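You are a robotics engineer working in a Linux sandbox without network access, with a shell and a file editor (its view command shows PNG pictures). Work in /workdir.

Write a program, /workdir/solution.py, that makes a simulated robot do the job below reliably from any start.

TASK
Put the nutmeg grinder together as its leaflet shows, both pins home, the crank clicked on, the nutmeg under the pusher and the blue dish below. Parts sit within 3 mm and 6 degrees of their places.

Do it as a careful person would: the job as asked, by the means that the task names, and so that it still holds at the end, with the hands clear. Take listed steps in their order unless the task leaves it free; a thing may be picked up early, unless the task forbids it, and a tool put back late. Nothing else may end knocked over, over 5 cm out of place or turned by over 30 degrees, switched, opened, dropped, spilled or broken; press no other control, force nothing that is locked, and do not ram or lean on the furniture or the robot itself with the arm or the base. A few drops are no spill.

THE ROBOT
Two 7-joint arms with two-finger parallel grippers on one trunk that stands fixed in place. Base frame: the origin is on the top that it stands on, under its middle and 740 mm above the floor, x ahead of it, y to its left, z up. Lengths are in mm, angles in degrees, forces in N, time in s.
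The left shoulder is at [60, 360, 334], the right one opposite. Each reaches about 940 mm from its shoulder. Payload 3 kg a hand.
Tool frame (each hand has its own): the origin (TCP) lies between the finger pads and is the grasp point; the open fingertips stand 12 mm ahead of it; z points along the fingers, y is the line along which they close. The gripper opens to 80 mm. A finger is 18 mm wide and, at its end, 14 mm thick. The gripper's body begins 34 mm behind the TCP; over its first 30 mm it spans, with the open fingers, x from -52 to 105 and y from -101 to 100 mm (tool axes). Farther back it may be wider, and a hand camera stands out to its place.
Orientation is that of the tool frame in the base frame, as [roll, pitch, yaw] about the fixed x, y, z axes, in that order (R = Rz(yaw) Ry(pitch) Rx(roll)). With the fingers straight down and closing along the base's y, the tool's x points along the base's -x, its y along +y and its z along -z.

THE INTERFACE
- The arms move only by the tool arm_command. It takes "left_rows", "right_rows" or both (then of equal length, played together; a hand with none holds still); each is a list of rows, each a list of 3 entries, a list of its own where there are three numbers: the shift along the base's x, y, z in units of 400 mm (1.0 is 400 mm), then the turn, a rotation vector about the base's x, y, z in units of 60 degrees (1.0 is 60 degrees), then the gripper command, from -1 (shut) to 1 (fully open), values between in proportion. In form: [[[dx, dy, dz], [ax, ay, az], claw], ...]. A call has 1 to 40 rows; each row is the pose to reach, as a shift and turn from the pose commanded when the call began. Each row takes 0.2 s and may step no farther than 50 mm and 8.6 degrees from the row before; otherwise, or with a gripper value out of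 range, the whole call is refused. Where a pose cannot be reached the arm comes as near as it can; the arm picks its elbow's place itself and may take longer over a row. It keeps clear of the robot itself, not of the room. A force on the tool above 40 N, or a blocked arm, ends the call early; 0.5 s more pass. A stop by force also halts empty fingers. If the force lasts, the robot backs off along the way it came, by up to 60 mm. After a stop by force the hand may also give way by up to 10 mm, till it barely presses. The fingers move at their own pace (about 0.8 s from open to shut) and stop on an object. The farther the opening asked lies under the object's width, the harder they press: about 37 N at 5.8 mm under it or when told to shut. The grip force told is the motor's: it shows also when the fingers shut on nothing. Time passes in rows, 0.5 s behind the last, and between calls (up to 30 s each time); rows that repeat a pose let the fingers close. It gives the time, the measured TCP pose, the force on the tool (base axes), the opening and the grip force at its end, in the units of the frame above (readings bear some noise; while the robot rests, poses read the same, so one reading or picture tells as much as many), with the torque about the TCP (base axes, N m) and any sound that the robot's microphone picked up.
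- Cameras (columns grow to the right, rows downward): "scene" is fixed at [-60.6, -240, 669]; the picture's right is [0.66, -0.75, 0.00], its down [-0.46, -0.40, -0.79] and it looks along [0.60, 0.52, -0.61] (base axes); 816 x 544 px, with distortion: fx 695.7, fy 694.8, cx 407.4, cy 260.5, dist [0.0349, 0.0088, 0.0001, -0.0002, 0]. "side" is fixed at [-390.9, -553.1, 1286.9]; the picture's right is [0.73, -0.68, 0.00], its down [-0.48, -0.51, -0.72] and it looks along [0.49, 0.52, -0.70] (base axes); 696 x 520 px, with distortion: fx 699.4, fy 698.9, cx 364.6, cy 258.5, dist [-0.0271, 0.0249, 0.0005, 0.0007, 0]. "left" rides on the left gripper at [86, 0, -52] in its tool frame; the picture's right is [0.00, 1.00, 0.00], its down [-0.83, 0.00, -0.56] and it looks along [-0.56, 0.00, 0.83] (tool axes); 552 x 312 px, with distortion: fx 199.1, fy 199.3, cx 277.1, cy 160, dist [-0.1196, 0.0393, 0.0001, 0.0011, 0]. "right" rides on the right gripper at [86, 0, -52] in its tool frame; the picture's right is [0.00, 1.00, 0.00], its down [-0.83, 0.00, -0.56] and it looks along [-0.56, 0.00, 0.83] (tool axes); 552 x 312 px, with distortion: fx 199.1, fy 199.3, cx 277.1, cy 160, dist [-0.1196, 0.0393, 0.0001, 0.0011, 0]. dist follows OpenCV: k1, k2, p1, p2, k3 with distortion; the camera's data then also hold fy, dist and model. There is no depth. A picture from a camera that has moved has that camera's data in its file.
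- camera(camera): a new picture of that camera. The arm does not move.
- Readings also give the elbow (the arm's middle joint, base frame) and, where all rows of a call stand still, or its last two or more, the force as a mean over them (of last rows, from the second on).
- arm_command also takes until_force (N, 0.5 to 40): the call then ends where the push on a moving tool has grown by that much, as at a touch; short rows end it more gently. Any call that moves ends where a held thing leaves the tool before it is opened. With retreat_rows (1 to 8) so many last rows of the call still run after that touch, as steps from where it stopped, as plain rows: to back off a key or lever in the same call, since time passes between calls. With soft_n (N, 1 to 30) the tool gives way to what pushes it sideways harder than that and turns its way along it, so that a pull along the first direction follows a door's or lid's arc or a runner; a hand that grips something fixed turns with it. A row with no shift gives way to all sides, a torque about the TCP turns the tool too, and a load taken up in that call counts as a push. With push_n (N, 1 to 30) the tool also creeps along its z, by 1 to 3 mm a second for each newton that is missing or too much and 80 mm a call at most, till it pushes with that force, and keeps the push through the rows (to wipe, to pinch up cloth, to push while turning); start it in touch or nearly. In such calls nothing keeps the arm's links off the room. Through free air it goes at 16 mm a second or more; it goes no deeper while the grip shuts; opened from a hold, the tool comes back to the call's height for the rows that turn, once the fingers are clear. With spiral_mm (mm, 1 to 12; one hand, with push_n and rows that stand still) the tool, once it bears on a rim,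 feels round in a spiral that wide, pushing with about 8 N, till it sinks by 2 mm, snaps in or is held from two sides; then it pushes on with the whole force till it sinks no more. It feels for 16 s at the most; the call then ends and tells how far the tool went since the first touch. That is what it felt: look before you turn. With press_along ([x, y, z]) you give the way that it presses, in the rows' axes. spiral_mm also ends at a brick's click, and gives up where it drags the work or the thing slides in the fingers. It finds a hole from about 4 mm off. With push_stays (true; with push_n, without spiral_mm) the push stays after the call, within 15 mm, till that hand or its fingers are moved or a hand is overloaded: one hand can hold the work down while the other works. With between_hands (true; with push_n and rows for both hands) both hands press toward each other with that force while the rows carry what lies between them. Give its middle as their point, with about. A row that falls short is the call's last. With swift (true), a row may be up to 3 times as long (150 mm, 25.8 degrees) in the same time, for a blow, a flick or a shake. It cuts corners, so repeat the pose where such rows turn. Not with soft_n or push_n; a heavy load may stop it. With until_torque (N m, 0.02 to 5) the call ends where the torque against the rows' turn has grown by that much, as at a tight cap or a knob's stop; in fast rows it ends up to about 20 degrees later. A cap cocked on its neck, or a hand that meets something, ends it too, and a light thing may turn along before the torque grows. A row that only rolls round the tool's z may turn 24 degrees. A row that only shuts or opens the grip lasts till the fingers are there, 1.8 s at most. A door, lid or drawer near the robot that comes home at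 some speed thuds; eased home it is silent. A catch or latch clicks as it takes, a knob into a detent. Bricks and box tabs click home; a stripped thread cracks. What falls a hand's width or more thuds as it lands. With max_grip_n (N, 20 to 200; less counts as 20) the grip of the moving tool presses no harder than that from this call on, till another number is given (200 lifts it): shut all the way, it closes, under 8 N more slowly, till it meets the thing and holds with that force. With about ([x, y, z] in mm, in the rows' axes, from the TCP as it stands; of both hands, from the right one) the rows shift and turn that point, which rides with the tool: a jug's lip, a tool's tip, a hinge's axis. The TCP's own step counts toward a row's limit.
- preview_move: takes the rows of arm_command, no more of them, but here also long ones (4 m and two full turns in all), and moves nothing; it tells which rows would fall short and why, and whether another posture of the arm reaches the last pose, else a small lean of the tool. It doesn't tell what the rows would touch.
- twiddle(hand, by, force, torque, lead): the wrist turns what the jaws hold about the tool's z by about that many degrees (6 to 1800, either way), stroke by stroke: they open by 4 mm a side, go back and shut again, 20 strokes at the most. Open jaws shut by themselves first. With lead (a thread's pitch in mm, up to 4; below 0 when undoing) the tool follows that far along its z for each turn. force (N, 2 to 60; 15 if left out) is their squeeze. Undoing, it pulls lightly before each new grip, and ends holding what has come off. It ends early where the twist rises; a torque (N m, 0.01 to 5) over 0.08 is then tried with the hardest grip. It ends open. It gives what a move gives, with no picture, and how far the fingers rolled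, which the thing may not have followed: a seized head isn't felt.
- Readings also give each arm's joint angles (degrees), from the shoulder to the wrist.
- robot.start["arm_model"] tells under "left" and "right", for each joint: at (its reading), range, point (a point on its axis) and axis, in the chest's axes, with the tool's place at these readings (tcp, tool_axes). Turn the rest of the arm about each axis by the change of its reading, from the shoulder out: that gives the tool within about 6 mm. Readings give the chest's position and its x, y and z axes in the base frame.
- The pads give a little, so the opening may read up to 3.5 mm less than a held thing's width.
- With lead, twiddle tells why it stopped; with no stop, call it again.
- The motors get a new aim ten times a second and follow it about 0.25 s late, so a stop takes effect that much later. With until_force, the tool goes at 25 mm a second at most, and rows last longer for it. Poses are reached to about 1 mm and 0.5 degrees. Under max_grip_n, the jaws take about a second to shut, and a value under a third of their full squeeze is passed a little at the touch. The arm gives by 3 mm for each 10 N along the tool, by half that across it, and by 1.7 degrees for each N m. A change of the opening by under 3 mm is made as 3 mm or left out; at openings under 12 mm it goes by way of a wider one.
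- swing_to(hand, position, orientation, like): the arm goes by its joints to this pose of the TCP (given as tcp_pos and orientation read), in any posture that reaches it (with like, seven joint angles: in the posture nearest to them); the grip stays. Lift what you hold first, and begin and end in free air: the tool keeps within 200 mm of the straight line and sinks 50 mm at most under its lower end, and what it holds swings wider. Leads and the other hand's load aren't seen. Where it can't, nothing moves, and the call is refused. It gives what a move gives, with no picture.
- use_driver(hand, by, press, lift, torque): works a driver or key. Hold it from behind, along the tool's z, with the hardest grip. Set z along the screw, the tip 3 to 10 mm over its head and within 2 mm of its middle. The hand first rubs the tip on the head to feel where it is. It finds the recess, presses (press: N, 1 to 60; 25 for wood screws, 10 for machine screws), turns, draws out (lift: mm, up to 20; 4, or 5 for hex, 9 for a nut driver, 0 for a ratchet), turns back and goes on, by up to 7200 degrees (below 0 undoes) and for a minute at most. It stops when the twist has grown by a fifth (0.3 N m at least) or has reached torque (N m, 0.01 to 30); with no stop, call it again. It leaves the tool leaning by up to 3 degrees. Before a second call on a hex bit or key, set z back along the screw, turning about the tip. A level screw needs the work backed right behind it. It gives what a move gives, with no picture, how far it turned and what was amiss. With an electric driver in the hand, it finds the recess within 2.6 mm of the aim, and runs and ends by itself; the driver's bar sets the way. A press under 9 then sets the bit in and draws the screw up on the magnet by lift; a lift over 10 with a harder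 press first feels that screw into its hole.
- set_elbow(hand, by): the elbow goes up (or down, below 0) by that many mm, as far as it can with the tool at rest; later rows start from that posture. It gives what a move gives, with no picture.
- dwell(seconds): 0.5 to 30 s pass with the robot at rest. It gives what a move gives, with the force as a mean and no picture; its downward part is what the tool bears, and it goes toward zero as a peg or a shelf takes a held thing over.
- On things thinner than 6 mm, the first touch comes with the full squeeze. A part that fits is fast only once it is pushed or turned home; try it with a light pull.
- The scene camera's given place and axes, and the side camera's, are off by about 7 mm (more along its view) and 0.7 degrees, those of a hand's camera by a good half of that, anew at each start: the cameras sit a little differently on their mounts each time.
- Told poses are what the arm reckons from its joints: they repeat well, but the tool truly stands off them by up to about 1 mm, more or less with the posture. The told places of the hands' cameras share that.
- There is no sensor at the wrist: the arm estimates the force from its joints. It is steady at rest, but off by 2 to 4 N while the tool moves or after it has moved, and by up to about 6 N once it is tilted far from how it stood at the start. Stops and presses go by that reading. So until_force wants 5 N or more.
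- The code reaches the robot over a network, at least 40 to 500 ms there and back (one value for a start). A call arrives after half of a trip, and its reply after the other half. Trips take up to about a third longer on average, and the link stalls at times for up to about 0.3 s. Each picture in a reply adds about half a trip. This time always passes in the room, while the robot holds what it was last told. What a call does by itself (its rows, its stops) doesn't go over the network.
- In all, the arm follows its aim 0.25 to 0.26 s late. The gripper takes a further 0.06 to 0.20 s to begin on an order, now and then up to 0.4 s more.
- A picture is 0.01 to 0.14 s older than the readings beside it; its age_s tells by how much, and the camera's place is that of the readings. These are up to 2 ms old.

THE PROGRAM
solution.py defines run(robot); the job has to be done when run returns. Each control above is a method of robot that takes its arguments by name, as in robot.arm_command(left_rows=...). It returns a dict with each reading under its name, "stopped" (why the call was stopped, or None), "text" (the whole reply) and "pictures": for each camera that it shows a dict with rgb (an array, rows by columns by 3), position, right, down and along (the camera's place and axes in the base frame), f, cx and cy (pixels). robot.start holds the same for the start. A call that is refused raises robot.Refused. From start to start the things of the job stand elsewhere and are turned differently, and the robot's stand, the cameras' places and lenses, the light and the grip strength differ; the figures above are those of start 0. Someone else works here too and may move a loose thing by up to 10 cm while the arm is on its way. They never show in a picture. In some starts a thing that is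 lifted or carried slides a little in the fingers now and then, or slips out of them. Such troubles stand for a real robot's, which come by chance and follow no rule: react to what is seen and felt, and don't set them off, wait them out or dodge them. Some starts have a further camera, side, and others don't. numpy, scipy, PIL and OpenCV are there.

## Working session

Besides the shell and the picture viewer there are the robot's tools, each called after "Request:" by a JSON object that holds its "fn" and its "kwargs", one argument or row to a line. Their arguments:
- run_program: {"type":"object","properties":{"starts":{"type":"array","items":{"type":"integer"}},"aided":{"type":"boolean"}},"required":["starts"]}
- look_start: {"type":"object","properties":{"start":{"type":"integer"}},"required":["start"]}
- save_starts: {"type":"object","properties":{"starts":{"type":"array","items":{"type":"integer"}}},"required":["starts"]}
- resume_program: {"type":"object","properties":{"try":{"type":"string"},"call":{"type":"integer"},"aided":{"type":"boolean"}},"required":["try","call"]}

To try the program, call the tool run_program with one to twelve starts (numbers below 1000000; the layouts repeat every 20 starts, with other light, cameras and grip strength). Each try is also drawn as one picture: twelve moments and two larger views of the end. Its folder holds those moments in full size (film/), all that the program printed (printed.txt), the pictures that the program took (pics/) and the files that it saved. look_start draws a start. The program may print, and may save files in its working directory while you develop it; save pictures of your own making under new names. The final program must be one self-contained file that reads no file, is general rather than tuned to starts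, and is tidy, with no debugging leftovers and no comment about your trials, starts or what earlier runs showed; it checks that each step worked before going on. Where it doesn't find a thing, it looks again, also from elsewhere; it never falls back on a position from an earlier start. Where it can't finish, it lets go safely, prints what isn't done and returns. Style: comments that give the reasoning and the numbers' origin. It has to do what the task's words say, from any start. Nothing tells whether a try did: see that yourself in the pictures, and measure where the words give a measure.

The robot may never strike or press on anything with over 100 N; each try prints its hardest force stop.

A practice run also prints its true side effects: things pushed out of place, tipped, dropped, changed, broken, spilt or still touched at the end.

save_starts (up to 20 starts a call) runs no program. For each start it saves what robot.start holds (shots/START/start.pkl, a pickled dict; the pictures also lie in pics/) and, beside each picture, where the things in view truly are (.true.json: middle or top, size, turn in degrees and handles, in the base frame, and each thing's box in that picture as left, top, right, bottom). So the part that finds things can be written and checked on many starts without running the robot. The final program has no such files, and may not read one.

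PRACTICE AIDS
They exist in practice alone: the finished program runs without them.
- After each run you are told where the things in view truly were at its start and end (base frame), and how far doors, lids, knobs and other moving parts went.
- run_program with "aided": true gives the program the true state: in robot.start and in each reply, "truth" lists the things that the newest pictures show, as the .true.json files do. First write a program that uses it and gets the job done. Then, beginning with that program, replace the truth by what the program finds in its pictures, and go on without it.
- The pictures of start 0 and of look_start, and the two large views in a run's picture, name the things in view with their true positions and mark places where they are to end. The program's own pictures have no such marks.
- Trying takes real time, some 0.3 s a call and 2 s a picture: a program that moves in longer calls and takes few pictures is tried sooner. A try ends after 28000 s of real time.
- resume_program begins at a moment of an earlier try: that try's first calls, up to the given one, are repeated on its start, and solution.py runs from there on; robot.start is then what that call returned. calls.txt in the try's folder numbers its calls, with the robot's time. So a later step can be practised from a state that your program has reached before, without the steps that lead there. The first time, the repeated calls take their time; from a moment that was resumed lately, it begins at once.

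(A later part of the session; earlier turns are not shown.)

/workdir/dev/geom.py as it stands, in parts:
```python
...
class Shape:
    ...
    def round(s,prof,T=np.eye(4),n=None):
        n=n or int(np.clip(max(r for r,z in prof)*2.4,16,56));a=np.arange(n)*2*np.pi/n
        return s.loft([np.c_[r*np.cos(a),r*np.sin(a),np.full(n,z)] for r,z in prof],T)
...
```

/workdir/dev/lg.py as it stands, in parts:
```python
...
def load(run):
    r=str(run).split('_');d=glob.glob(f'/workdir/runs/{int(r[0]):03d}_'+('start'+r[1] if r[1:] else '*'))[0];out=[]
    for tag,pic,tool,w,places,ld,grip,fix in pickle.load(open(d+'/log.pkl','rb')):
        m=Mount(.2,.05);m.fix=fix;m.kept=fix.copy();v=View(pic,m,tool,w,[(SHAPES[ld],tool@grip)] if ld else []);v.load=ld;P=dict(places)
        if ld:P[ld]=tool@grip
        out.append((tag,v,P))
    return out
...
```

Request:
{"fn": "run_program", "kwargs": {
  "starts": [89,90,91,92,93,94,95,96,97,98,99,100]
}}

```text
start 89: the program ran to its end; ended at 908 s after 620 calls; force stops 0; side effects: none; picture: runs/074_start89/film.png
truly, at the start (base frame, mm): iron grinder base middle [433.0, 300.0, 20.0], turned -170.0 degrees; square column middle [279.0, 239.0, 40.0], turned 159.0 degrees; lock pin middle [389.0, 113.0, 19.0], turned -3.0 degrees; grinder housing middle [191.0, 270.0, 47.0], turned -152.0 degrees; lock pin middle [439.0, 110.0, 19.0], turned -3.0 degrees; grating drum middle [514.0, 120.0, 39.0], turned -163.0 degrees; feed chute middle [642.0, 295.0, 21.0], turned 62.0 degrees; round nutmeg middle [666.0, 127.0, 11.0], turned 178.0 degrees; wooden pusher middle [566.0, 296.0, 30.0], turned -175.0 degrees; blue catch dish middle [672.0, 387.0, 12.0], turned -100.0 degrees; red grinder crank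 middle [240.0, 89.0, 14.0], turned -86.0 degrees; grinder leaflet middle [399.0, 512.0, 133.0], turned 5.0 degrees; drum rest middle [455.0, 123.0, 11.0], turned -3.0 degrees
truly, at the end (base frame, mm): iron grinder base middle [431.0, 301.0, 20.0], turned 5.0 degrees; square column middle [397.0, 297.0, 56.0], turned -175.0 degrees; lock pin middle [398.0, 288.0, 29.0], turned 5.0 degrees; grinder housing middle [396.0, 297.0, 119.0], turned 6.0 degrees; lock pin middle [398.0, 288.0, 83.0], turned 5.0 degrees; grating drum middle [395.0, 297.0, 124.0], turned 96.0 degrees; feed chute middle [397.0, 297.0, 175.0], turned 6.0 degrees; round nutmeg middle [397.0, 293.0, 157.0], turned -175.0 degrees; wooden pusher middle [398.0, 298.0, 197.0], turned 96.0 degrees; blue catch dish middle [463.0, 303.0, 23.0], turned -95.0 degrees; red grinder crank middle [344.0, 292.0, 96.0], turned 32.0 degrees

start 90: the program ran to its end; ended at 2598 s after 1412 calls; force stops 0; side effects: grater chute on the floor; picture: runs/074_start90/film.png
truly, at the start (base frame, mm): iron grinder base middle [446.0, 387.0, 20.0], turned -10.0 degrees; square column middle [312.0, 348.0, 40.0], turned -148.0 degrees; lock pin middle [412.0, 190.0, 19.0], turned 5.0 degrees; grinder housing middle [166.0, 239.0, 47.0], turned 161.0 degrees; lock pin middle [462.0, 195.0, 19.0], turned 5.0 degrees; grating drum middle [535.0, 216.0, 39.0], turned -155.0 degrees; feed chute middle [661.0, 178.0, 21.0], turned 41.0 degrees; round nutmeg middle [613.0, 416.0, 11.0], turned 113.0 degrees; wooden pusher middle [600.0, 321.0, 30.0], turned 149.0 degrees; blue catch dish middle [699.0, 388.0, 12.0], turned -42.0 degrees; red grinder crank middle [294.0, 205.0, 14.0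], turned -73.0 degrees; grinder leaflet middle [438.0, 566.0, 133.0], turned 0.0 degrees; drum rest middle [476.0, 210.0, 11.0], turned 5.0 degrees
truly, at the end (base frame, mm): iron grinder base middle [446.0, 387.0, 20.0], turned -10.0 degrees; square column middle [412.0, 393.0, 56.0], turned 170.0 degrees; lock pin middle [411.0, 383.0, 83.0], turned -10.0 degrees; grinder housing middle [411.0, 393.0, 119.0], turned -10.0 degrees; lock pin middle [410.0, 384.0, 29.0], turned -11.0 degrees; grating drum middle [411.0, 392.0, 124.0], turned 80.0 degrees; feed chute middle [931.0, -294.0, -722.0], turned 17.0 degrees; round nutmeg middle [613.0, 416.0, 11.0], turned 113.0 degrees; wooden pusher middle [600.0, 321.0, 30.0], turned 149.0 degrees; blue catch dish middle [699.0, 388.0, 12.0], turned -42.0 degrees; red grinder crank middle [360.0, 402.0, 96.0], turned 13.0 degrees
chute: the chute slipped out of the fingers
chute: not found: chute
chute: not found: chute
chute: not found: chute
chute: not found: chute
chute: not found: chute
chute: not found: chute
chute: not found: chute
chute: not found: chute
chute: not found: chute
chute: not found: chute
chute: not found: chute
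Not finished: chute failed 12 times. Still to be put in: chute, nutmeg, pusher, dish.

start 91: the program ran to its end; ended at 1178 s after 805 calls; force stops 0; side effects: none; picture: runs/074_start91/film.png
truly, at the start (base frame, mm): iron grinder base middle [369.0, 245.0, 20.0], turned -25.0 degrees; square column middle [190.0, 165.0, 40.0], turned 31.0 degrees; lock pin middle [418.0, 67.0, 19.0], turned 0.0 degrees; grinder housing middle [216.0, 292.0, 47.0], turned 39.0 degrees; lock pin middle [468.0, 67.0, 19.0], turned 0.0 degrees; grating drum middle [543.0, 82.0, 39.0], turned -160.0 degrees; feed chute middle [583.0, 311.0, 21.0], turned 24.0 degrees; round nutmeg middle [668.0, 122.0, 11.0], turned -106.0 degrees; wooden pusher middle [583.0, 235.0, 30.0], turned 119.0 degrees; blue catch dish middle [656.0, 56.0, 12.0], turned -177.0 degrees; red grinder crank middle [260.0, 83.0, 14.0], turned -82.0 degrees; grinder leaflet middle [460.0, 464.0, 133.0], turned 2.0 degrees; drum rest middle [483.0, 82.0, 11.0], turned 0.0 degrees
truly, at the end (base frame, mm): iron grinder base middle [369.0, 245.0, 20.0], turned -25.0 degrees; square column middle [338.0, 259.0, 56.0], turned 155.0 degrees; lock pin middle [334.0, 250.0, 83.0], turned -25.0 degrees; grinder housing middle [336.0, 259.0, 119.0], turned -24.0 degrees; lock pin middle [335.0, 251.0, 29.0], turned -25.0 degrees; grating drum middle [336.0, 259.0, 124.0], turned 66.0 degrees; feed chute middle [338.0, 258.0, 175.0], turned -114.0 degrees; round nutmeg middle [335.0, 255.0, 157.0], turned -132.0 degrees; wooden pusher middle [339.0, 258.0, 197.0], turned 66.0 degrees; blue catch dish middle [399.0, 231.0, 23.0], turned -141.0 degrees; red grinder crank middle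 [289.0, 281.0, 96.0], turned -88.0 degrees
pin1: the pin1 has slid in the fingers
housing: the housing slipped out of the fingers
housing: not where it was: housing
crank: the crank has slid in the fingers

start 92: the program ran to its end; ended at 913 s after 624 calls; force stops 0; side effects: none; picture: runs/074_start92/film.png
truly, at the start (base frame, mm): iron grinder base middle [445.0, 381.0, 20.0], turned -1.0 degrees; square column middle [573.0, 344.0, 40.0], turned 108.0 degrees; lock pin middle [418.0, 217.0, 19.0], turned 0.0 degrees; grinder housing middle [217.0, 466.0, 47.0], turned 111.0 degrees; lock pin middle [468.0, 217.0, 19.0], turned 0.0 degrees; grating drum middle [543.0, 232.0, 39.0], turned -160.0 degrees; feed chute middle [591.0, 408.0, 21.0], turned 160.0 degrees; round nutmeg middle [579.0, 146.0, 11.0], turned 105.0 degrees; wooden pusher middle [680.0, 349.0, 30.0], turned 17.0 degrees; blue catch dish middle [673.0, 196.0, 12.0], turned 54.0 degrees; red grinder crank middle [267.0, 264.0, 14.0], turned -125.0 degrees; grinder leaflet middle [410.0, 627.0, 133.0], turned -1.0 degrees; drum rest middle [483.0, 232.0, 11.0], turned 0.0 degrees
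truly, at the end (base frame, mm): iron grinder base middle [445.0, 381.0, 20.0], turned -1.0 degrees; square column middle [411.0, 381.0, 56.0], turned -2.0 degrees; lock pin middle [411.0, 372.0, 29.0], turned -2.0 degrees; grinder housing middle [410.0, 381.0, 119.0], turned -2.0 degrees; lock pin middle [412.0, 372.0, 83.0], turned 0.0 degrees; grating drum middle [409.0, 381.0, 124.0], turned 89.0 degrees; feed chute middle [412.0, 381.0, 175.0], turned 88.0 degrees; round nutmeg middle [413.0, 384.0, 157.0], turned 106.0 degrees; wooden pusher middle [412.0, 380.0, 197.0], turned -2.0 degrees; blue catch dish middle [479.0, 379.0, 23.0], turned 52.0 degrees; red grinder crank middle [358.0, 383.0, 96.0], turned -75.0 degrees
chute: the fingers did not get the chute

start 93: the program ran to its end; ended at 1598 s after 844 calls; force stops 0; side effects: none; picture: runs/074_start93/film.png
truly, at the start (base frame, mm): iron grinder base middle [368.0, 352.0, 20.0], turned -175.0 degrees; square column middle [213.0, 293.0, 40.0], turned -115.0 degrees; lock pin middle [455.0, 176.0, 19.0], turned 0.0 degrees; grinder housing middle [220.0, 414.0, 47.0], turned -70.0 degrees; lock pin middle [505.0, 176.0, 19.0], turned 0.0 degrees; grating drum middle [579.0, 191.0, 39.0], turned -159.0 degrees; feed chute middle [515.0, 426.0, 21.0], turned -99.0 degrees; round nutmeg middle [295.0, 242.0, 11.0], turned -39.0 degrees; wooden pusher middle [575.0, 328.0, 30.0], turned 77.0 degrees; blue catch dish middle [629.0, 414.0, 12.0], turned 113.0 degrees; red grinder crank middle [226.0, 173.0, 14.0], turned -96.0 degrees; grinder leaflet middle [441.0, 576.0, 133.0], turned 2.0 degrees; drum rest middle [519.0, 191.0, 11.0], turned 0.0 degrees
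truly, at the end (base frame, mm): iron grinder base middle [389.0, 353.0, 20.0], turned 2.0 degrees; square column middle [355.0, 352.0, 56.0], turned -178.0 degrees; lock pin middle [355.0, 342.0, 29.0], turned 2.0 degrees; grinder housing middle [353.0, 352.0, 119.0], turned 4.0 degrees; lock pin middle [356.0, 343.0, 83.0], turned 4.0 degrees; grating drum middle [353.0, 352.0, 124.0], turned 94.0 degrees; feed chute middle [356.0, 352.0, 175.0], turned -176.0 degrees; round nutmeg middle [356.0, 349.0, 157.0], turned -32.0 degrees; wooden pusher middle [356.0, 353.0, 197.0], turned 4.0 degrees; blue catch dish middle [422.0, 355.0, 24.0], turned 145.0 degrees; red grinder crank middle [302.0, 350.0, 96.0], turned -56.0 degrees
crank: the crank is not seen on the grinder
crank: not found: crank

start 94: the program ran to its end; ended at 3431 s after 1533 calls; force stops 0; side effects: grater chute on the floor; picture: runs/074_start94/film.png
truly, at the start (base frame, mm): iron grinder base middle [474.0, 355.0, 20.0], turned -151.0 degrees; square column middle [274.0, 372.0, 40.0], turned 135.0 degrees; lock pin middle [392.0, 155.0, 19.0], turned 5.0 degrees; grinder housing middle [253.0, 284.0, 47.0], turned 18.0 degrees; lock pin middle [442.0, 159.0, 19.0], turned 5.0 degrees; grating drum middle [515.0, 179.0, 39.0], turned -155.0 degrees; feed chute middle [662.0, 282.0, 21.0], turned 63.0 degrees; round nutmeg middle [306.0, 436.0, 11.0], turned -65.0 degrees; wooden pusher middle [644.0, 421.0, 30.0], turned 22.0 degrees; blue catch dish middle [665.0, 135.0, 12.0], turned -90.0 degrees; red grinder crank middle [214.0, 155.0, 14.0], turned -65.0 degrees; grinder leaflet middle [456.0, 581.0, 133.0], turned -1.0 degrees; drum rest middle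 [456.0, 175.0, 11.0], turned 5.0 degrees
truly, at the end (base frame, mm): iron grinder base middle [397.0, 318.0, 20.0], turned -1.0 degrees; square column middle [363.0, 319.0, 56.0], turned -1.0 degrees; lock pin middle [363.0, 311.0, 83.0], turned -2.0 degrees; grinder housing middle [361.0, 320.0, 119.0], turned -1.0 degrees; lock pin middle [363.0, 309.0, 29.0], turned -2.0 degrees; grating drum middle [361.0, 320.0, 124.0], turned -91.0 degrees; feed chute middle [1365.0, -321.0, -722.0], turned 178.0 degrees; round nutmeg middle [306.0, 436.0, 11.0], turned -65.0 degrees; wooden pusher middle [644.0, 421.0, 30.0], turned 22.0 degrees; blue catch dish middle [665.0, 135.0, 12.0], turned -90.0 degrees; red grinder crank middle [310.0, 321.0, 96.0], turned -71.0 degrees
looking: the base has moved between the pictures
crank: the crank slipped out of the fingers
chute: the chute slipped out of the fingers
chute: not found: chute
chute: not found: chute
chute: not found: chute
chute: not found: chute
chute: not found: chute
chute: not found: chute
chute: not found: chute
chute: not found: chute
chute: not found: chute
chute: not found: chute
chute: not found: chute
Not finished: chute failed 12 times. Still to be put in: chute, nutmeg, pusher, dish.

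start 95: the program ran to its end; ended at 1348 s after 781 calls; force stops 0; side effects: none; picture: runs/074_start95/film.png
truly, at the start (base frame, mm): iron grinder base middle [445.0, 350.0, 20.0], turned 2.0 degrees; square column middle [283.0, 420.0, 40.0], turned 34.0 degrees; lock pin middle [383.0, 159.0, 19.0], turned -2.0 degrees; grinder housing middle [216.0, 315.0, 47.0], turned -163.0 degrees; lock pin middle [433.0, 157.0, 19.0], turned -2.0 degrees; grating drum middle [508.0, 170.0, 39.0], turned -161.0 degrees; feed chute middle [300.0, 278.0, 21.0], turned -89.0 degrees; round nutmeg middle [423.0, 262.0, 11.0], turned 125.0 degrees; wooden pusher middle [572.0, 287.0, 30.0], turned 68.0 degrees; blue catch dish middle [609.0, 390.0, 12.0], turned 75.0 degrees; red grinder crank middle [229.0, 221.0, 14.0], turned -97.0 degrees; grinder leaflet middle [440.0, 583.0, 133.0], turned 0.0 degrees; drum rest middle [449.0, 171.0, 11.0], turned -2.0 degrees
truly, at the end (base frame, mm): iron grinder base middle [404.0, 351.0, 20.0], turned -1.0 degrees; square column middle [370.0, 351.0, 56.0], turned -1.0 degrees; lock pin middle [370.0, 340.0, 29.0], turned 1.0 degrees; grinder housing middle [368.0, 351.0, 119.0], turned 0.0 degrees; lock pin middle [371.0, 342.0, 83.0], turned 1.0 degrees; grating drum middle [368.0, 351.0, 124.0], turned 91.0 degrees; feed chute middle [371.0, 351.0, 175.0], turned 90.0 degrees; round nutmeg middle [371.0, 355.0, 157.0], turned 64.0 degrees; wooden pusher middle [370.0, 351.0, 197.0], turned 0.0 degrees; blue catch dish middle [437.0, 350.0, 23.0], turned 105.0 degrees; red grinder crank middle [317.0, 349.0, 97.0], turned 82.0 degrees
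crank: the crank slipped out of the fingers
pusher: the pusher has slid in the fingers
pusher: the pusher has slid in the fingers

start 96: the program ran to its end; ended at 1153 s after 653 calls; force stops 0; side effects: none; picture: runs/074_start96/film.png
truly, at the start (base frame, mm): iron grinder base middle [393.0, 338.0, 20.0], turned 158.0 degrees; square column middle [198.0, 105.0, 40.0], turned 153.0 degrees; lock pin middle [362.0, 136.0, 19.0], turned 1.0 degrees; grinder housing middle [232.0, 323.0, 47.0], turned -10.0 degrees; lock pin middle [412.0, 136.0, 19.0], turned 1.0 degrees; grating drum middle [487.0, 152.0, 39.0], turned -159.0 degrees; feed chute middle [626.0, 443.0, 21.0], turned -45.0 degrees; round nutmeg middle [208.0, 186.0, 11.0], turned -93.0 degrees; wooden pusher middle [653.0, 284.0, 30.0], turned -4.0 degrees; blue catch dish middle [551.0, 316.0, 12.0], turned -14.0 degrees; red grinder crank middle [259.0, 175.0, 14.0], turned -90.0 degrees; grinder leaflet middle [400.0, 584.0, 133.0], turned 0.0 degrees; drum rest middle [427.0, 151.0, 11.0], turned 1.0 degrees
truly, at the end (base frame, mm): iron grinder base middle [393.0, 338.0, 20.0], turned -1.0 degrees; square column middle [359.0, 338.0, 56.0], turned 179.0 degrees; lock pin middle [359.0, 330.0, 83.0], turned -1.0 degrees; grinder housing middle [357.0, 338.0, 119.0], turned -1.0 degrees; lock pin middle [359.0, 328.0, 29.0], turned -1.0 degrees; grating drum middle [357.0, 338.0, 124.0], turned 89.0 degrees; feed chute middle [359.0, 339.0, 175.0], turned -1.0 degrees; round nutmeg middle [358.0, 343.0, 157.0], turned -94.0 degrees; wooden pusher middle [360.0, 338.0, 197.0], turned -91.0 degrees; blue catch dish middle [426.0, 337.0, 23.0], turned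 16.0 degrees; red grinder crank middle [306.0, 340.0, 96.0], turned -82.0 degrees

start 97: the program ran to its end; ended at 1496 s after 840 calls; force stops 0; side effects: none; picture: runs/074_start97/film.png
truly, at the start (base frame, mm): iron grinder base middle [435.0, 277.0, 20.0], turned -177.0 degrees; square column middle [181.0, 174.0, 40.0], turned -84.0 degrees; lock pin middle [432.0, 116.0, 19.0], turned 0.0 degrees; grinder housing middle [261.0, 324.0, 47.0], turned 165.0 degrees; lock pin middle [482.0, 116.0, 19.0], turned 0.0 degrees; grating drum middle [557.0, 131.0, 39.0], turned -160.0 degrees; feed chute middle [583.0, 226.0, 21.0], turned 178.0 degrees; round nutmeg middle [586.0, 299.0, 11.0], turned 39.0 degrees; wooden pusher middle [634.0, 359.0, 30.0], turned 47.0 degrees; blue catch dish middle [710.0, 179.0, 12.0], turned 138.0 degrees; red grinder crank middle [250.0, 177.0, 14.0], turned -80.0 degrees; grinder leaflet middle [379.0, 529.0, 133.0], turned 1.0 degrees; drum rest middle [497.0, 131.0, 11.0], turned 0.0 degrees
truly, at the end (base frame, mm): iron grinder base middle [435.0, 275.0, 20.0], turned 0.0 degrees; square column middle [402.0, 275.0, 56.0], turned -180.0 degrees; lock pin middle [402.0, 265.0, 83.0], turned -1.0 degrees; grinder housing middle [400.0, 274.0, 119.0], turned 0.0 degrees; lock pin middle [402.0, 266.0, 29.0], turned 1.0 degrees; grating drum middle [400.0, 274.0, 124.0], turned 90.0 degrees; feed chute middle [402.0, 274.0, 175.0], turned 179.0 degrees; round nutmeg middle [405.0, 270.0, 157.0], turned 38.0 degrees; wooden pusher middle [401.0, 275.0, 197.0], turned 89.0 degrees; blue catch dish middle [469.0, 275.0, 23.0], turned 18.0 degrees; red grinder crank middle [348.0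, 274.0, 97.0], turned -12.0 degrees
chute: not where it was: chute
pusher: the pusher slipped out of the fingers
pusher: the pusher slipped out of the fingers

start 98: the program ran to its end; ended at 1176 s after 757 calls; force stops 0; side effects: none; picture: runs/074_start98/film.png
truly, at the start (base frame, mm): iron grinder base middle [346.0, 347.0, 20.0], turned 81.0 degrees; square column middle [215.0, 260.0, 40.0], turned 153.0 degrees; lock pin middle [407.0, 148.0, 19.0], turned -2.0 degrees; grinder housing middle [159.0, 521.0, 47.0], turned -39.0 degrees; lock pin middle [457.0, 146.0, 19.0], turned -2.0 degrees; grating drum middle [532.0, 158.0, 39.0], turned -162.0 degrees; feed chute middle [517.0, 374.0, 21.0], turned 159.0 degrees; round nutmeg middle [540.0, 319.0, 11.0], turned -42.0 degrees; wooden pusher middle [458.0, 330.0, 30.0], turned -71.0 degrees; blue catch dish middle [619.0, 404.0, 12.0], turned 125.0 degrees; red grinder crank middle [301.0, 149.0, 14.0], turned -84.0 degrees; grinder leaflet middle [438.0, 581.0, 133.0], turned 0.0 degrees; drum rest middle [472.0, 160.0, 11.0], turned -2.0 degrees
truly, at the end (base frame, mm): iron grinder base middle [346.0, 346.0, 20.0], turned 15.0 degrees; square column middle [313.0, 337.0, 56.0], turned -166.0 degrees; lock pin middle [315.0, 328.0, 83.0], turned 13.0 degrees; grinder housing middle [311.0, 337.0, 119.0], turned 13.0 degrees; lock pin middle [316.0, 328.0, 29.0], turned 15.0 degrees; grating drum middle [310.0, 337.0, 124.0], turned 104.0 degrees; feed chute middle [313.0, 337.0, 175.0], turned 103.0 degrees; round nutmeg middle [312.0, 341.0, 157.0], turned -120.0 degrees; wooden pusher middle [312.0, 337.0, 197.0], turned 13.0 degrees; blue catch dish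 middle [379.0, 354.0, 24.0], turned 140.0 degrees; red grinder crank middle [261.0, 325.0, 96.0], turned 73.0 degrees
making room: the fingers met something on their way to the housing

start 99: the program ran to its end; ended at 1108 s after 682 calls; force stops 0; side effects: none; picture: runs/074_start99/film.png
truly, at the start (base frame, mm): iron grinder base middle [466.0, 373.0, 20.0], turned 171.0 degrees; square column middle [197.0, 212.0, 40.0], turned -105.0 degrees; lock pin middle [367.0, 199.0, 19.0], turned 2.0 degrees; grinder housing middle [193.0, 450.0, 47.0], turned -167.0 degrees; lock pin middle [417.0, 200.0, 19.0], turned 2.0 degrees; grating drum middle [491.0, 217.0, 39.0], turned -158.0 degrees; feed chute middle [626.0, 477.0, 21.0], turned 170.0 degrees; round nutmeg middle [674.0, 282.0, 11.0], turned -93.0 degrees; wooden pusher middle [601.0, 298.0, 30.0], turned 59.0 degrees; blue catch dish middle [624.0, 389.0, 12.0], turned 85.0 degrees; red grinder crank middle [261.0, 226.0, 14.0], turned -92.0 degrees; grinder leaflet middle [455.0, 611.0, 133.0], turned 0.0 degrees; drum rest middle [431.0, 215.0, 11.0], turned 2.0 degrees
truly, at the end (base frame, mm): iron grinder base middle [446.0, 393.0, 20.0], turned 0.0 degrees; square column middle [412.0, 393.0, 56.0], turned -180.0 degrees; lock pin middle [412.0, 384.0, 29.0], turned 1.0 degrees; grinder housing middle [410.0, 392.0, 119.0], turned 0.0 degrees; lock pin middle [412.0, 383.0, 83.0], turned 0.0 degrees; grating drum middle [410.0, 392.0, 124.0], turned 91.0 degrees; feed chute middle [412.0, 393.0, 175.0], turned 90.0 degrees; round nutmeg middle [413.0, 397.0, 157.0], turned -91.0 degrees; wooden pusher middle [413.0, 392.0, 197.0], turned 0.0 degrees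; blue catch dish middle [479.0, 393.0, 24.0], turned 85.0 degrees; red grinder crank middle [358.0, 392.0, 97.0], turned 61.0 degrees
chute: not where it was: chute

start 100: the program ran to its end; ended at 974 s after 660 calls; force stops 0; side effects: none; picture: runs/074_start100/film.png
truly, at the start (base frame, mm): iron grinder base middle [438.0, 352.0, 20.0], turned 0.0 degrees; square column middle [305.0, 348.0, 40.0], turned 3.0 degrees; lock pin middle [385.0, 147.0, 19.0], turned 11.0 degrees; grinder housing middle [184.0, 179.0, 47.0], turned -108.0 degrees; lock pin middle [434.0, 157.0, 19.0], turned 11.0 degrees; grating drum middle [505.0, 185.0, 39.0], turned -149.0 degrees; feed chute middle [656.0, 302.0, 21.0], turned 90.0 degrees; round nutmeg middle [228.0, 291.0, 11.0], turned 177.0 degrees; wooden pusher middle [355.0, 443.0, 30.0], turned 177.0 degrees; blue catch dish middle [568.0, 309.0, 12.0], turned -136.0 degrees; red grinder crank middle [265.0, 178.0, 14.0], turned -90.0 degrees; grinder leaflet middle [452.0, 581.0, 133.0], turned 0.0 degrees; drum rest middle [446.0, 174.0, 11.0], turned 11.0 degrees
truly, at the end (base frame, mm): iron grinder base middle [418.0, 332.0, 20.0], turned -15.0 degrees; square column middle [386.0, 341.0, 56.0], turned -15.0 degrees; lock pin middle [384.0, 332.0, 29.0], turned -15.0 degrees; grinder housing middle [384.0, 341.0, 119.0], turned -15.0 degrees; lock pin middle [384.0, 332.0, 83.0], turned -15.0 degrees; grating drum middle [384.0, 341.0, 124.0], turned 76.0 degrees; feed chute middle [387.0, 340.0, 175.0], turned -15.0 degrees; round nutmeg middle [388.0, 344.0, 157.0], turned 41.0 degrees; wooden pusher middle [387.0, 340.0, 197.0], turned 165.0 degrees; blue catch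 dish middle [449.0, 323.0, 23.0], turned -121.0 degrees; red grinder crank middle [334.0, 353.0, 96.0], turned 52.0 degrees
```

```bash
cd /workdir; for s in 90 94; do echo == $s; ls runs/074_start$s | head; ls runs/074_start$s/pics | wc -l; grep -n -i "left the tool\|thud\|sound" runs/074_start$s/calls.txt | cut -c1-300 | head; head -5 runs/074_start$s/calls.txt | cut -c1-300; done
```

```text
== 90
calls.txt
film
film.png
pics
printed.txt
solution.py
750
1 3.4 s arm_command
2 4.7 s arm_command
3 7.5 s arm_command
4 8.8 s set_elbow
5 8.9 s camera
== 94
calls.txt
film
film.png
pics
printed.txt
solution.py
854
1 3.2 s arm_command
2 4.6 s swing_to
3 6.3 s arm_command
4 9.4 s arm_command
5 10.6 s set_elbow
```

View /workdir/runs/074_start90/film.png

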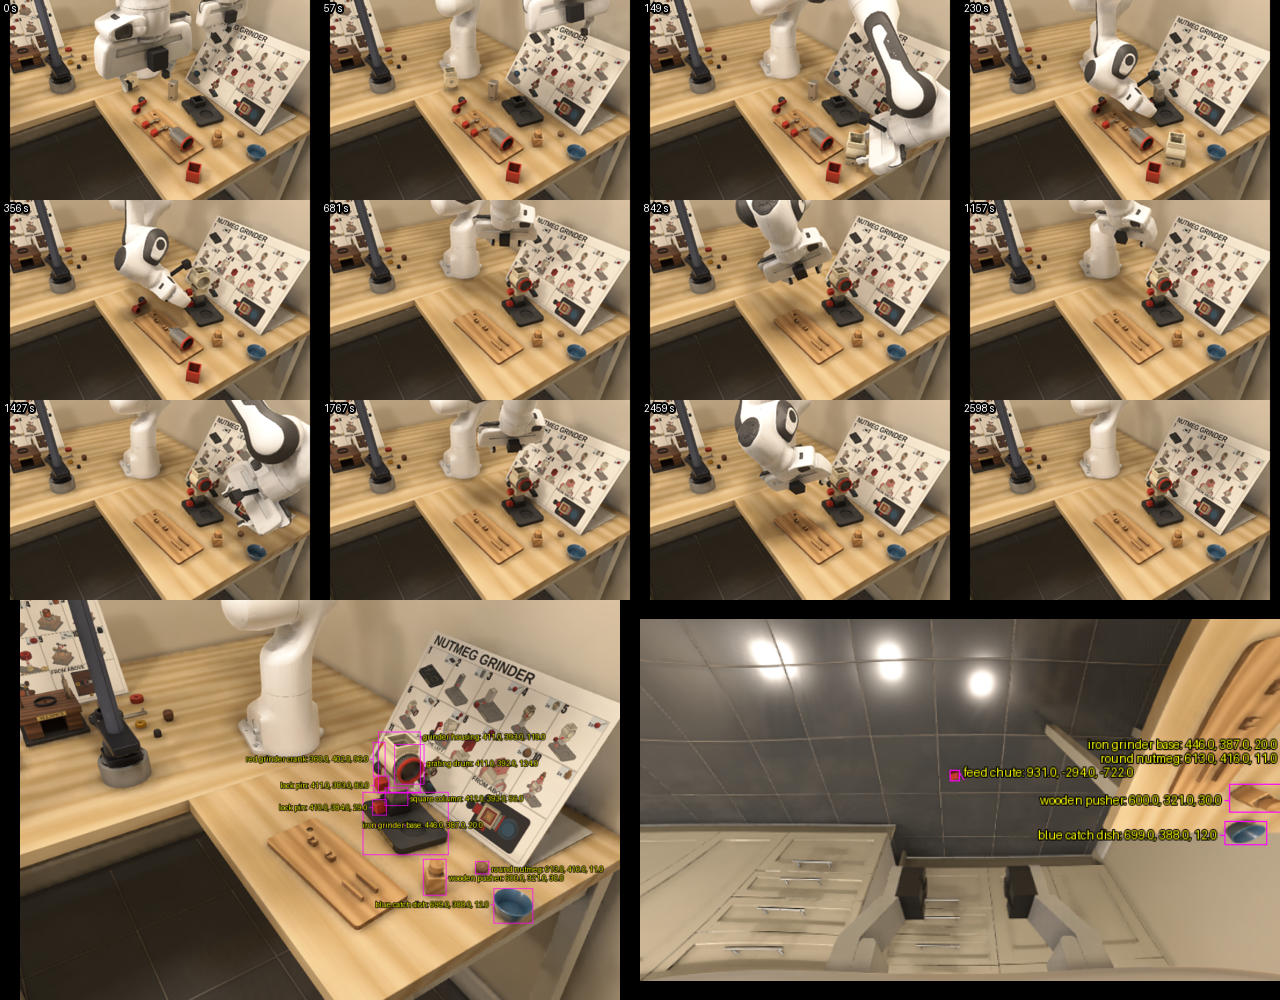

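```bash
cd /workdir; ls runs/074_start90/pics | head -5; cat runs/074_start90/pics/$(ls runs/074_start90/pics | grep json | sed -n 10p) | head -c 700; echo; python3 - <<'EOF'
import json,glob,numpy as np
for s in (90,94):
    print('==',s)
    calls=[l.split() for l in open(f'runs/074_start{s}/calls.txt')]
    cams=[c for c in calls if c[3]=='camera']
    fs=sorted(glob.glob(f'runs/074_start{s}/pics/*.json'))
    print(len(cams),len(fs))
    for f in fs[55:85] if s==90 else fs[85:140]:
        d=json.load(open(f));print(f.split('/')[-1],np.round(d['position']).tolist(),end=' | ')
    print()
EOF
```

```text
000_left.json
000_left.png
000_right.json
000_right.png
000_scene.json
{"position": [260.0, 359.7, 349.9], "right": [0.0023, 1.0, -0.0025], "down": [1.0, -0.0023, -0.0008], "along": [-0.0008, -0.0025, -1.0], "f": 199.1, "cx": 277.1, "cy": 160.0, "fy": 199.3, "dist": [-0.1196, 0.0393, 0.0001, 0.0011, 0], "model": "radial", "age_s": 0.039}
== 90
371 375
1107_left.json [400.0, 120.0, 350.0] | 1110_left.json [580.0, 141.0, 350.0] | 1117_left.json [580.0, 319.0, 350.0] | 111_left.json [364.0, 401.0, 233.0] | 1123_left.json [400.0, 319.0, 350.0] | 1126_left.json [220.0, 330.0, 350.0] | 1130_left.json [684.0, 188.0, 183.0] | 1132_left.json [576.0, 207.0, 208.0] | 1134_left.json [489.0, 279.0, 184.0] | 1138_left.json [290.0, 139.0, 350.0] | 1141_left.json [479.0, 121.0, 350.0] | 1144_left.json [660.0, 140.0, 350.0] | 1146_left.json [660.0, 320.0, 350.0] | 1149_left.json [479.0, 320.0, 349.0] | 114_left.json [363.0, 402.0, 204.0] | 1152_left.json [299.0, 330.0, 350.0] | 1155_left.json [718.0, 279.0, 183.0] | 1159_left.json [633.0, 207.0, 208.0] | 1162_left.json [522.0, 188.0, 184.0] | 1166_left.json [328.0, 110.0, 349.0] | 1169_left.json [520.0, 89.0, 350.0] | 1172_left.json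 [701.0, 111.0, 350.0] | 1174_left.json [700.0, 290.0, 350.0] | 1176_left.json [520.0, 290.0, 349.0] | 1179_left.json [340.0, 300.0, 349.0] | 117_left.json [363.0, 401.0, 205.0] | 1183_left.json [702.0, 326.0, 185.0] | 1187_left.json [657.0, 226.0, 209.0] | 1190_left.json [564.0, 163.0, 184.0] | 1193_left.json [250.0, 171.0, 350.0] | 
== 94
423 427
1160_left.json [701.0, 112.0, 349.0] | 1162_left.json [700.0, 290.0, 350.0] | 1166_left.json [521.0, 291.0, 350.0] | 1169_left.json [340.0, 300.0, 349.0] | 1172_left.json [652.0, 346.0, 185.0] | 1174_left.json [606.0, 246.0, 208.0] | 1177_left.json [514.0, 183.0, 184.0] | 1180_left.json [250.0, 171.0, 350.0] | 1183_left.json [439.0, 151.0, 350.0] | 1186_left.json [620.0, 170.0, 350.0] | 1188_left.json [620.0, 350.0, 400.0] | 1191_left.json [440.0, 351.0, 349.0] | 1194_left.json [259.0, 361.0, 350.0] | 1196_left.json [660.0, 251.0, 184.0] | 1199_left.json [553.0, 221.0, 208.0] | 119_right.json [535.0, 284.0, 185.0] | 1201_left.json [445.0, 250.0, 184.0] | 1204_left.json [250.0, 170.0, 350.0] | 1206_left.json [440.0, 151.0, 349.0] | 1209_left.json [620.0, 170.0, 350.0] | 1211_left.json [622.0, 352.0, 400.0] | 1214_left.json [441.0, 350.0, 350.0] | 1217_left.json [261.0, 360.0, 350.0] | 1220_left.json [660.0, 251.0, 184.0] | 1223_left.json [552.0, 221.0, 208.0] | 1225_left.json [445.0, 251.0, 184.0] | 1228_left.json [290.0, 141.0, 350.0] | 1231_left.json [480.0, 121.0, 350.0] | 1234_left.json [661.0, 141.0, 350.0] | 1236_left.json [661.0, 321.0, 350.0] | 1239_left.json [480.0, 321.0, 350.0] | 1242_left.json [300.0, 331.0, 350.0] | 1244_left.json [666.0, 299.0, 184.0] | 1248_left.json [581.0, 227.0, 209.0] | 1250_left.json [472.0, 209.0, 184.0] | 1252_left.json [210.0, 140.0, 350.0] | 1254_left.json [401.0, 120.0, 350.0] | 1257_left.json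 [580.0, 140.0, 350.0] | 1264_left.json [580.0, 321.0, 350.0] | 1270_left.json [401.0, 321.0, 350.0] | 1276_left.json [220.0, 330.0, 350.0] | 1278_left.json [634.0, 208.0, 185.0] | 127_left.json [250.0, 170.0, 350.0] | 1283_left.json [524.0, 227.0, 209.0] | 1285_left.json [438.0, 300.0, 184.0] | 1289_left.json [290.0, 142.0, 350.0] | 1291_left.json [480.0, 120.0, 350.0] | 1294_left.json [660.0, 141.0, 350.0] | 1296_left.json [660.0, 320.0, 350.0] | 1299_left.json [481.0, 321.0, 350.0] | 1302_left.json [300.0, 330.0, 350.0] | 1304_left.json [667.0, 300.0, 184.0] | 1309_left.json [582.0, 228.0, 208.0] | 130_left.json [440.0, 151.0, 349.0] | 1311_left.json [472.0, 209.0, 184.0] | 
```

```bash
cd /workdir; cat > dev/pj.py <<'EOF'
import json,glob,sys,numpy as np
# dev/pj.py RUN_START lo hi: camera places of the program's pictures between two calls
r,s=sys.argv[1].split('_');d=f'/workdir/runs/{int(r):03d}_start{s}';lo,hi=map(int,sys.argv[2:4])
calls={int(l.split()[0]):l.split() for l in open(d+'/calls.txt')}
P={int(f.split('/')[-1].split('_')[0]):f for f in glob.glob(d+'/pics/*.json')}
for k in range(lo,hi+1):
    if k in P:
        j=json.load(open(P[k]));R=np.array([j['right'],j['down'],j['along']]).T
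        c,s_=np.cos(np.radians(34)),np.sin(np.radians(34))
        z=R@[0,-.56,.83];x=R@[0,-.83,-.56];tcp=np.array(j['position'])-86*x+52*z
        print(k,calls[k][1],P[k].split('_')[-1][:-5],'tcp',tcp.round().tolist())
    elif len(sys.argv)>4:print(' ',*calls[k])
EOF
python3 dev/pj.py 74_90 400 520; echo; python3 dev/pj.py 74_94 560 760
```

```text
410 567.3 right tcp [263.0, 224.0, 56.0]
418 580.7 right tcp [275.0, 228.0, 18.0]
421 588.3 right tcp [275.0, 228.0, 38.0]
423 590.2 right tcp [327.0, 450.0, 182.0]
426 596.3 right tcp [331.0, 449.0, 164.0]
437 613.8 right tcp [330.0, 449.0, 163.0]
441 619.2 right tcp [335.0, 449.0, 163.0]
470 660.1 right tcp [342.0, 421.0, 193.0]
491 696.7 left tcp [478.0, 386.0, 158.0]
494 700.7 left tcp [324.0, 320.0, 98.0]
502 714.5 left tcp [664.0, 180.0, 71.0]
511 728.3 left tcp [660.0, 179.0, 32.0]
514 741.6 left tcp [661.0, 178.0, 52.0]
518 748.3 left tcp [289.0, 156.0, 259.0]

566 1146.8 right tcp [194.0, 177.0, 18.0]
568 1153.3 right tcp [194.0, 176.0, 38.0]
575 1172.5 left tcp [290.0, 156.0, 258.0]
578 1179.4 left tcp [440.0, 109.0, 259.0]
581 1182.7 left tcp [579.0, 163.0, 258.0]
583 1187.0 left tcp [578.0, 351.0, 309.0]
589 1194.1 left tcp [426.0, 311.0, 259.0]
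594 1204.8 left tcp [302.0, 360.0, 259.0]
597 1212.8 left tcp [288.0, 147.0, 77.0]
599 1218.7 left tcp [222.0, 107.0, 110.0]
602 1221.7 left tcp [206.0, 151.0, 176.0]
607 1228.4 left tcp [189.0, 139.0, 59.0]
615 1242.5 left tcp [197.0, 150.0, 21.0]
618 1247.1 left tcp [197.0, 151.0, 41.0]
626 1264.6 left tcp [541.0, 360.0, 60.0]
632 1276.8 right tcp [542.0, 284.0, 57.0]
640 1297.8 right tcp [549.0, 289.0, 19.0]
642 1300.4 right tcp [549.0, 289.0, 38.0]
644 1303.8 right tcp [270.0, 267.0, 150.0]
648 1310.4 right tcp [273.0, 265.0, 130.0]
656 1326.4 right tcp [273.0, 267.0, 129.0]
659 1333.4 right tcp [278.0, 265.0, 130.0]
683 1378.7 right tcp [293.0, 266.0, 169.0]
704 1420.8 left tcp [430.0, 322.0, 156.0]
708 1441.0 left tcp [258.0, 250.0, 98.0]
714 1452.7 left tcp [667.0, 292.0, 70.0]
723 1473.8 left tcp [662.0, 284.0, 32.0]
725 1483.3 left tcp [661.0, 284.0, 51.0]
728 1494.1 left tcp [290.0, 156.0, 258.0]
730 1499.1 left tcp [440.0, 108.0, 259.0]
733 1512.5 left tcp [578.0, 163.0, 259.0]
735 1515.3 left tcp [578.0, 351.0, 308.0]
738 1524.3 left tcp [426.0, 311.0, 259.0]
741 1539.7 left tcp [302.0, 361.0, 259.0]
743 1544.4 left tcp [634.0, 217.0, 93.0]
745 1547.5 left tcp [553.0, 195.0, 111.0]
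747 1551.9 left tcp [509.0, 212.0, 116.0]
750 1558.4 left tcp [333.0, 141.0, 259.0]
754 1568.3 left tcp [495.0, 80.0, 259.0]
757 1572.1 left tcp [624.0, 119.0, 259.0]
759 1577.8 left tcp [621.0, 306.0, 259.0]
```

```bash
cd /workdir; python3 dev/pj.py 74_90 509 521 1; python3 dev/pj.py 74_94 722 730 1; python3 - <<'EOF'
import cv2,numpy as np
ims=[cv2.imread(f'runs/074_start{s}/pics/{k}_left.png') for s,ks in ((90,(511,514,518)),(94,(723,725,728))) for k in ks]
cv2.imwrite('pics/a.png',np.vstack([np.hstack(ims[:3]),np.hstack(ims[3:])]))
EOF
grep -h "slipped" runs/0[4-7]*/printed.txt | sort | uniq -c | sort -rn; grep -h "has slid" runs/0[4-7]*/printed.txt | sort | uniq -c | sort -rn; ls runs | grep -c "^0[4-7]"
```

```text
  509 724.5 s arm_command
  510 724.6 s camera
511 728.3 left tcp [660.0, 179.0, 32.0]
  512 730.8 s arm_command
  513 730.9 s camera
514 741.6 left tcp [661.0, 178.0, 52.0]
  515 742.9 s arm_command
  516 743.0 s camera
  517 745.6 s arm_command
518 748.3 left tcp [289.0, 156.0, 259.0]
  519 749.2 s set_elbow
  520 750.7 s arm_command
521 751.9 left tcp [439.0, 108.0, 259.0]
  722 1468.8 s camera
723 1473.8 left tcp [662.0, 284.0, 32.0]
  724 1478.5 s arm_command
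725 1483.3 left tcp [661.0, 284.0, 51.0]
  726 1488.0 s arm_command
  727 1492.8 s arm_command
728 1494.1 left tcp [290.0, 156.0, 258.0]
  729 1494.5 s camera
730 1499.1 left tcp [440.0, 108.0, 259.0]
     21 crank: the crank slipped out of the fingers
     15 housing: the housing slipped out of the fingers
     14 pin1: the pin1 slipped out of the fingers
     13 column: the column slipped out of the fingers
     10 chute: the chute slipped out of the fingers
      7 drum: the drum slipped out of the fingers
      5 pin2: the pin2 slipped out of the fingers
      5 nutmeg: the nutmeg slipped out of the fingers
      4 pusher: the pusher slipped out of the fingers
      4 dish: the dish slipped out of the fingers
      3 making room: the base slipped out of the fingers
      1 making room: the housing slipped out of the fingers
      1 making room: the chute slipped out of the fingers
     14 crank: the crank has slid in the fingers
     13 pusher: the pusher has slid in the fingers
      8 column: the column has slid in the fingers
      7 dish: the dish has slid in the fingers
      6 pin1: the pin1 has slid in the fingers
      5 housing: the housing has slid in the fingers
      4 nutmeg: the nutmeg has slid in the fingers
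      3 drum: the drum has slid in the fingers
      1 pin2: the pin2 has slid in the fingers
      1 chute: the chute has slid in the fingers
169
```

View /workdir/pics/a.png

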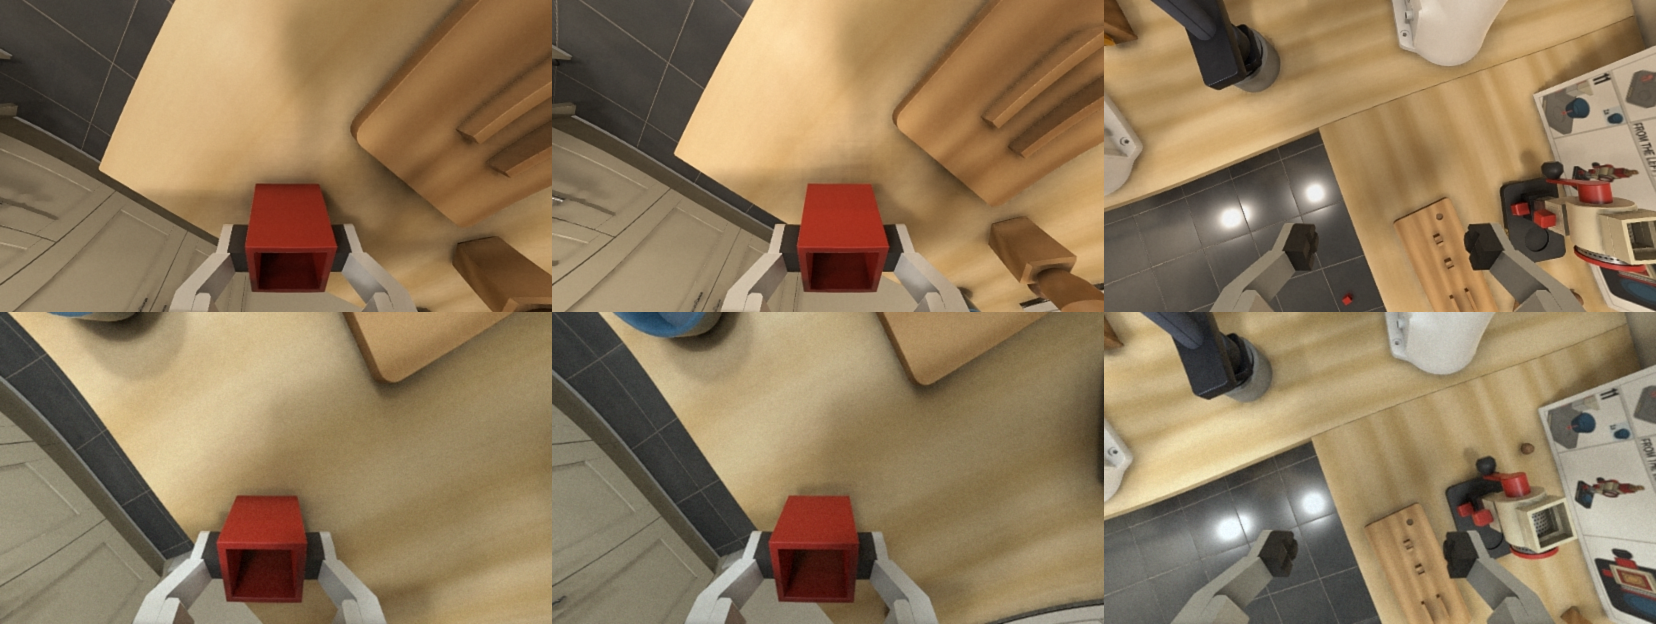

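```bash
cd /workdir; cat dev/dbg.py | head -44; grep -B4 -A1 "slipped" runs/073_start78/dbg.txt | cut -c1-220; sed -n 511,519p runs/074_start90/calls.txt; sed -n 722,730p runs/074_start94/calls.txt; cat dev/res.py dev/e.py
```

```text
import pickle,time as _time,traceback as _tb,copy as _copy
STATES={}
LOG=[];TRUTH={};LAST=[''];OUT=[None]
def dbg(*a):
    if OUT[0] is None:OUT[0]=open('dbg.txt','w')
    print(*a,flush=True,file=OUT[0])
    if not str(a[0]).startswith(' '):LAST[0]=' '.join(map(str,a[:2]))
def dbg_call(j,control,args,r):
    j.calls=getattr(j,'calls',0)+1
    STATES[j.calls]=_copy.deepcopy(dict(job={k:v for k,v in vars(j).items() if k not in('robot','reply','arms','left','right')},
        arms=[{k:(vars(v) if k=='mount' else v) for k,v in vars(a).items() if k not in('job','robot','chain','other')} for a in j.arms],q=[a.read('joint angles') for a in j.arms]))
    if r.get('stopped') and 'until_force' not in args:dbg('   stop:',control,r['stopped'])
    for l in r['text'].split('\n'):
        if 'heard' in l or 'short' in l:dbg('   #',j.calls,l[:200])
def dbg_look(a,r):
    TRUTH['now']=r.get('truth')
    p=r['pictures'][a.hand];LOG.append((f"{getattr(a.job,'calls',0)} {LAST[0]}",{k:p[k] for k in('position','right','down','along','f','fy','cx','cy','dist','rgb')},a.T,a.width,dict(a.job.places),a.load,a.grip,a.mount.fix.copy()));dbg(f'  [look {len(LOG)-1} call {a.job.calls} t {a.job.reply["time"]:.0f}]')
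def dbg_truth(j):
    dbg('found',{n:(T[:2,3].round().tolist(),round(yaw_of(T))) for n,T in j.places.items()})
def dbg_end(j):
    pickle.dump(LOG,open('log.pkl','wb'));pickle.dump(STATES,open('states.pkl','wb'));dbg('cpu',round(_time.process_time()))
MID={'pin':(0,0,13.5),'column':(0,0,40),'housing':(-2,0,46.5),'drum':(0,0,44),'chute':(0,0,21),'nutmeg':(0,0,11),'pusher':(0,0,30),'dish':(0,0,12),'base':(0,0,20),'crank':(28,0,-2)}
def true_mid(name,near):
    key={'drum':'grating','base':'iron'}.get(kind(name),kind(name))
    c=[np.array(t['centre'],float) for t in (TRUTH.get('now') or []) if key in t['name']]
    return min(c,key=lambda p:np.linalg.norm(p-near)) if c else None
def dbg_held(a):
    mine=apply(a.T@a.grip,MID[kind(a.load)]);t=true_mid(a.load,mine)
    if t is not None:dbg('     truth-mine',(t-mine).round(1),'truth in tool',apply(inv(a.T),t).round(1))
def dbg_seen(j,name):
    mine=apply(j.places[name],MID[kind(name)]);t=true_mid(name,mine)
    if t is not None:dbg('     truth-mine',name,(t-mine).round(1))

_run=run;_J=[];_init=Job.__init__
def _init2(self,robot):_init(self,robot);_J.append(self)
Job.__init__=_init2
def run(robot):
    try:_run(robot)
    except Exception:dbg_end(_J[0]);raise
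def dbg_true(name,near):
    key={'drum':'grating','base':'iron'}.get(kind(name),kind(name))
    for t in TRUTH.get('now') or []:
        if key in t['name']:dbg('  TRUE',name,t['centre'],'yaw',t['yaw'],'tilt',t.get('tilt'),t.get('foot_top_z'))
def dbg_facing(j,name,views):
  [look 42 call 250 t 405]
  stayed 0.21 221 SLID
  load housing [ 0.6 -0.3  0.2  0.   0.2  0.1] 0.27 255 44.0
   stop: arm_command stopped in row 9 (left hand): the held thing left the tool; the commanded pose is now the measured one
TROUBLE housing the housing slipped out of the fingers 252
  [look 43 call 254 t 414]
511 728.3 s arm_command
512 730.8 s arm_command
513 730.9 s camera
514 741.6 s arm_command
515 742.9 s arm_command
516 743.0 s camera
517 745.6 s arm_command
518 748.3 s arm_command
519 749.2 s set_elbow
722 1468.8 s camera
723 1473.8 s arm_command
724 1478.5 s arm_command
725 1483.3 s arm_command
726 1488.0 s arm_command
727 1492.8 s arm_command
728 1494.1 s arm_command
729 1494.5 s camera
730 1499.1 s arm_command
# python3 dev/res.py RUN_START CALL  -> dev/state.py with resumed(robot)
import sys,pickle,glob,os,numpy as np
r,s=sys.argv[1].split('_');n=int(sys.argv[2]);d=f'/workdir/runs/{int(r):03d}_start{s}'
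st=pickle.load(open(f'/workdir/shots/{int(s)%20}/start.pkl','rb'))
if os.path.exists(d+'/states.pkl'):
    S=pickle.load(open(d+'/states.pkl','rb'));x=S.get(n+1,S[n])
    for a,b in zip(x['arms'],S[n]['arms']):a['opening']=b['opening']
    x['job']['calls']=n
else:
    L=[l for l in pickle.load(open(d+'/log.pkl','rb')) if int(l[0].split()[0])<=n];tag,pic,tool,w,places,ld,grip,fix=L[-1]
    W=np.diag(1/np.array([.2,.2,.3,.06,.06,.06])**2);fx=sorted({tuple(l[7]) for l in L[12:]},key=lambda f:f!=tuple(fix));hand=sys.argv[3]
    arms=[dict(mount=dict(fix=np.array(f),kept=np.array(f),weight=W)) for f in fx];arms[0].update(load=ld,grip=grip,taken=grip,held_width=w,opening=0.)
    x=dict(job=dict(places=places,calls=n),arms=arms if hand=='left' else arms[::-1])
x['model']=st['arm_model']
open('/workdir/dev/state.py','w').write(f"""STATE=pickle.loads(bytes.fromhex('{pickle.dumps(x).hex()}'))
def resumed(robot):
    robot.start.setdefault('arm_model',STATE['model']);robot.start.setdefault('chest position',[0,0,334])
    j=Job(robot);vars(j).update(STATE['job'])
    for a,b in zip(j.arms,STATE['arms']):
        b=dict(b);vars(a.mount).update(b.pop('mount'));vars(a).update(b)
    return j
""")
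def run(robot):
    j=resumed(robot)
    try:
        for name in j.steps_left():
            j.attempt(name, j.do_step, name)
        for name in j.attempt("last look", j.review):
            j.attempt(name, j.do_step, name)
    except (Trouble, robot.Refused) as trouble:
        print("Not finished",trouble)
    j.clear_hands();dbg_end(j)
```

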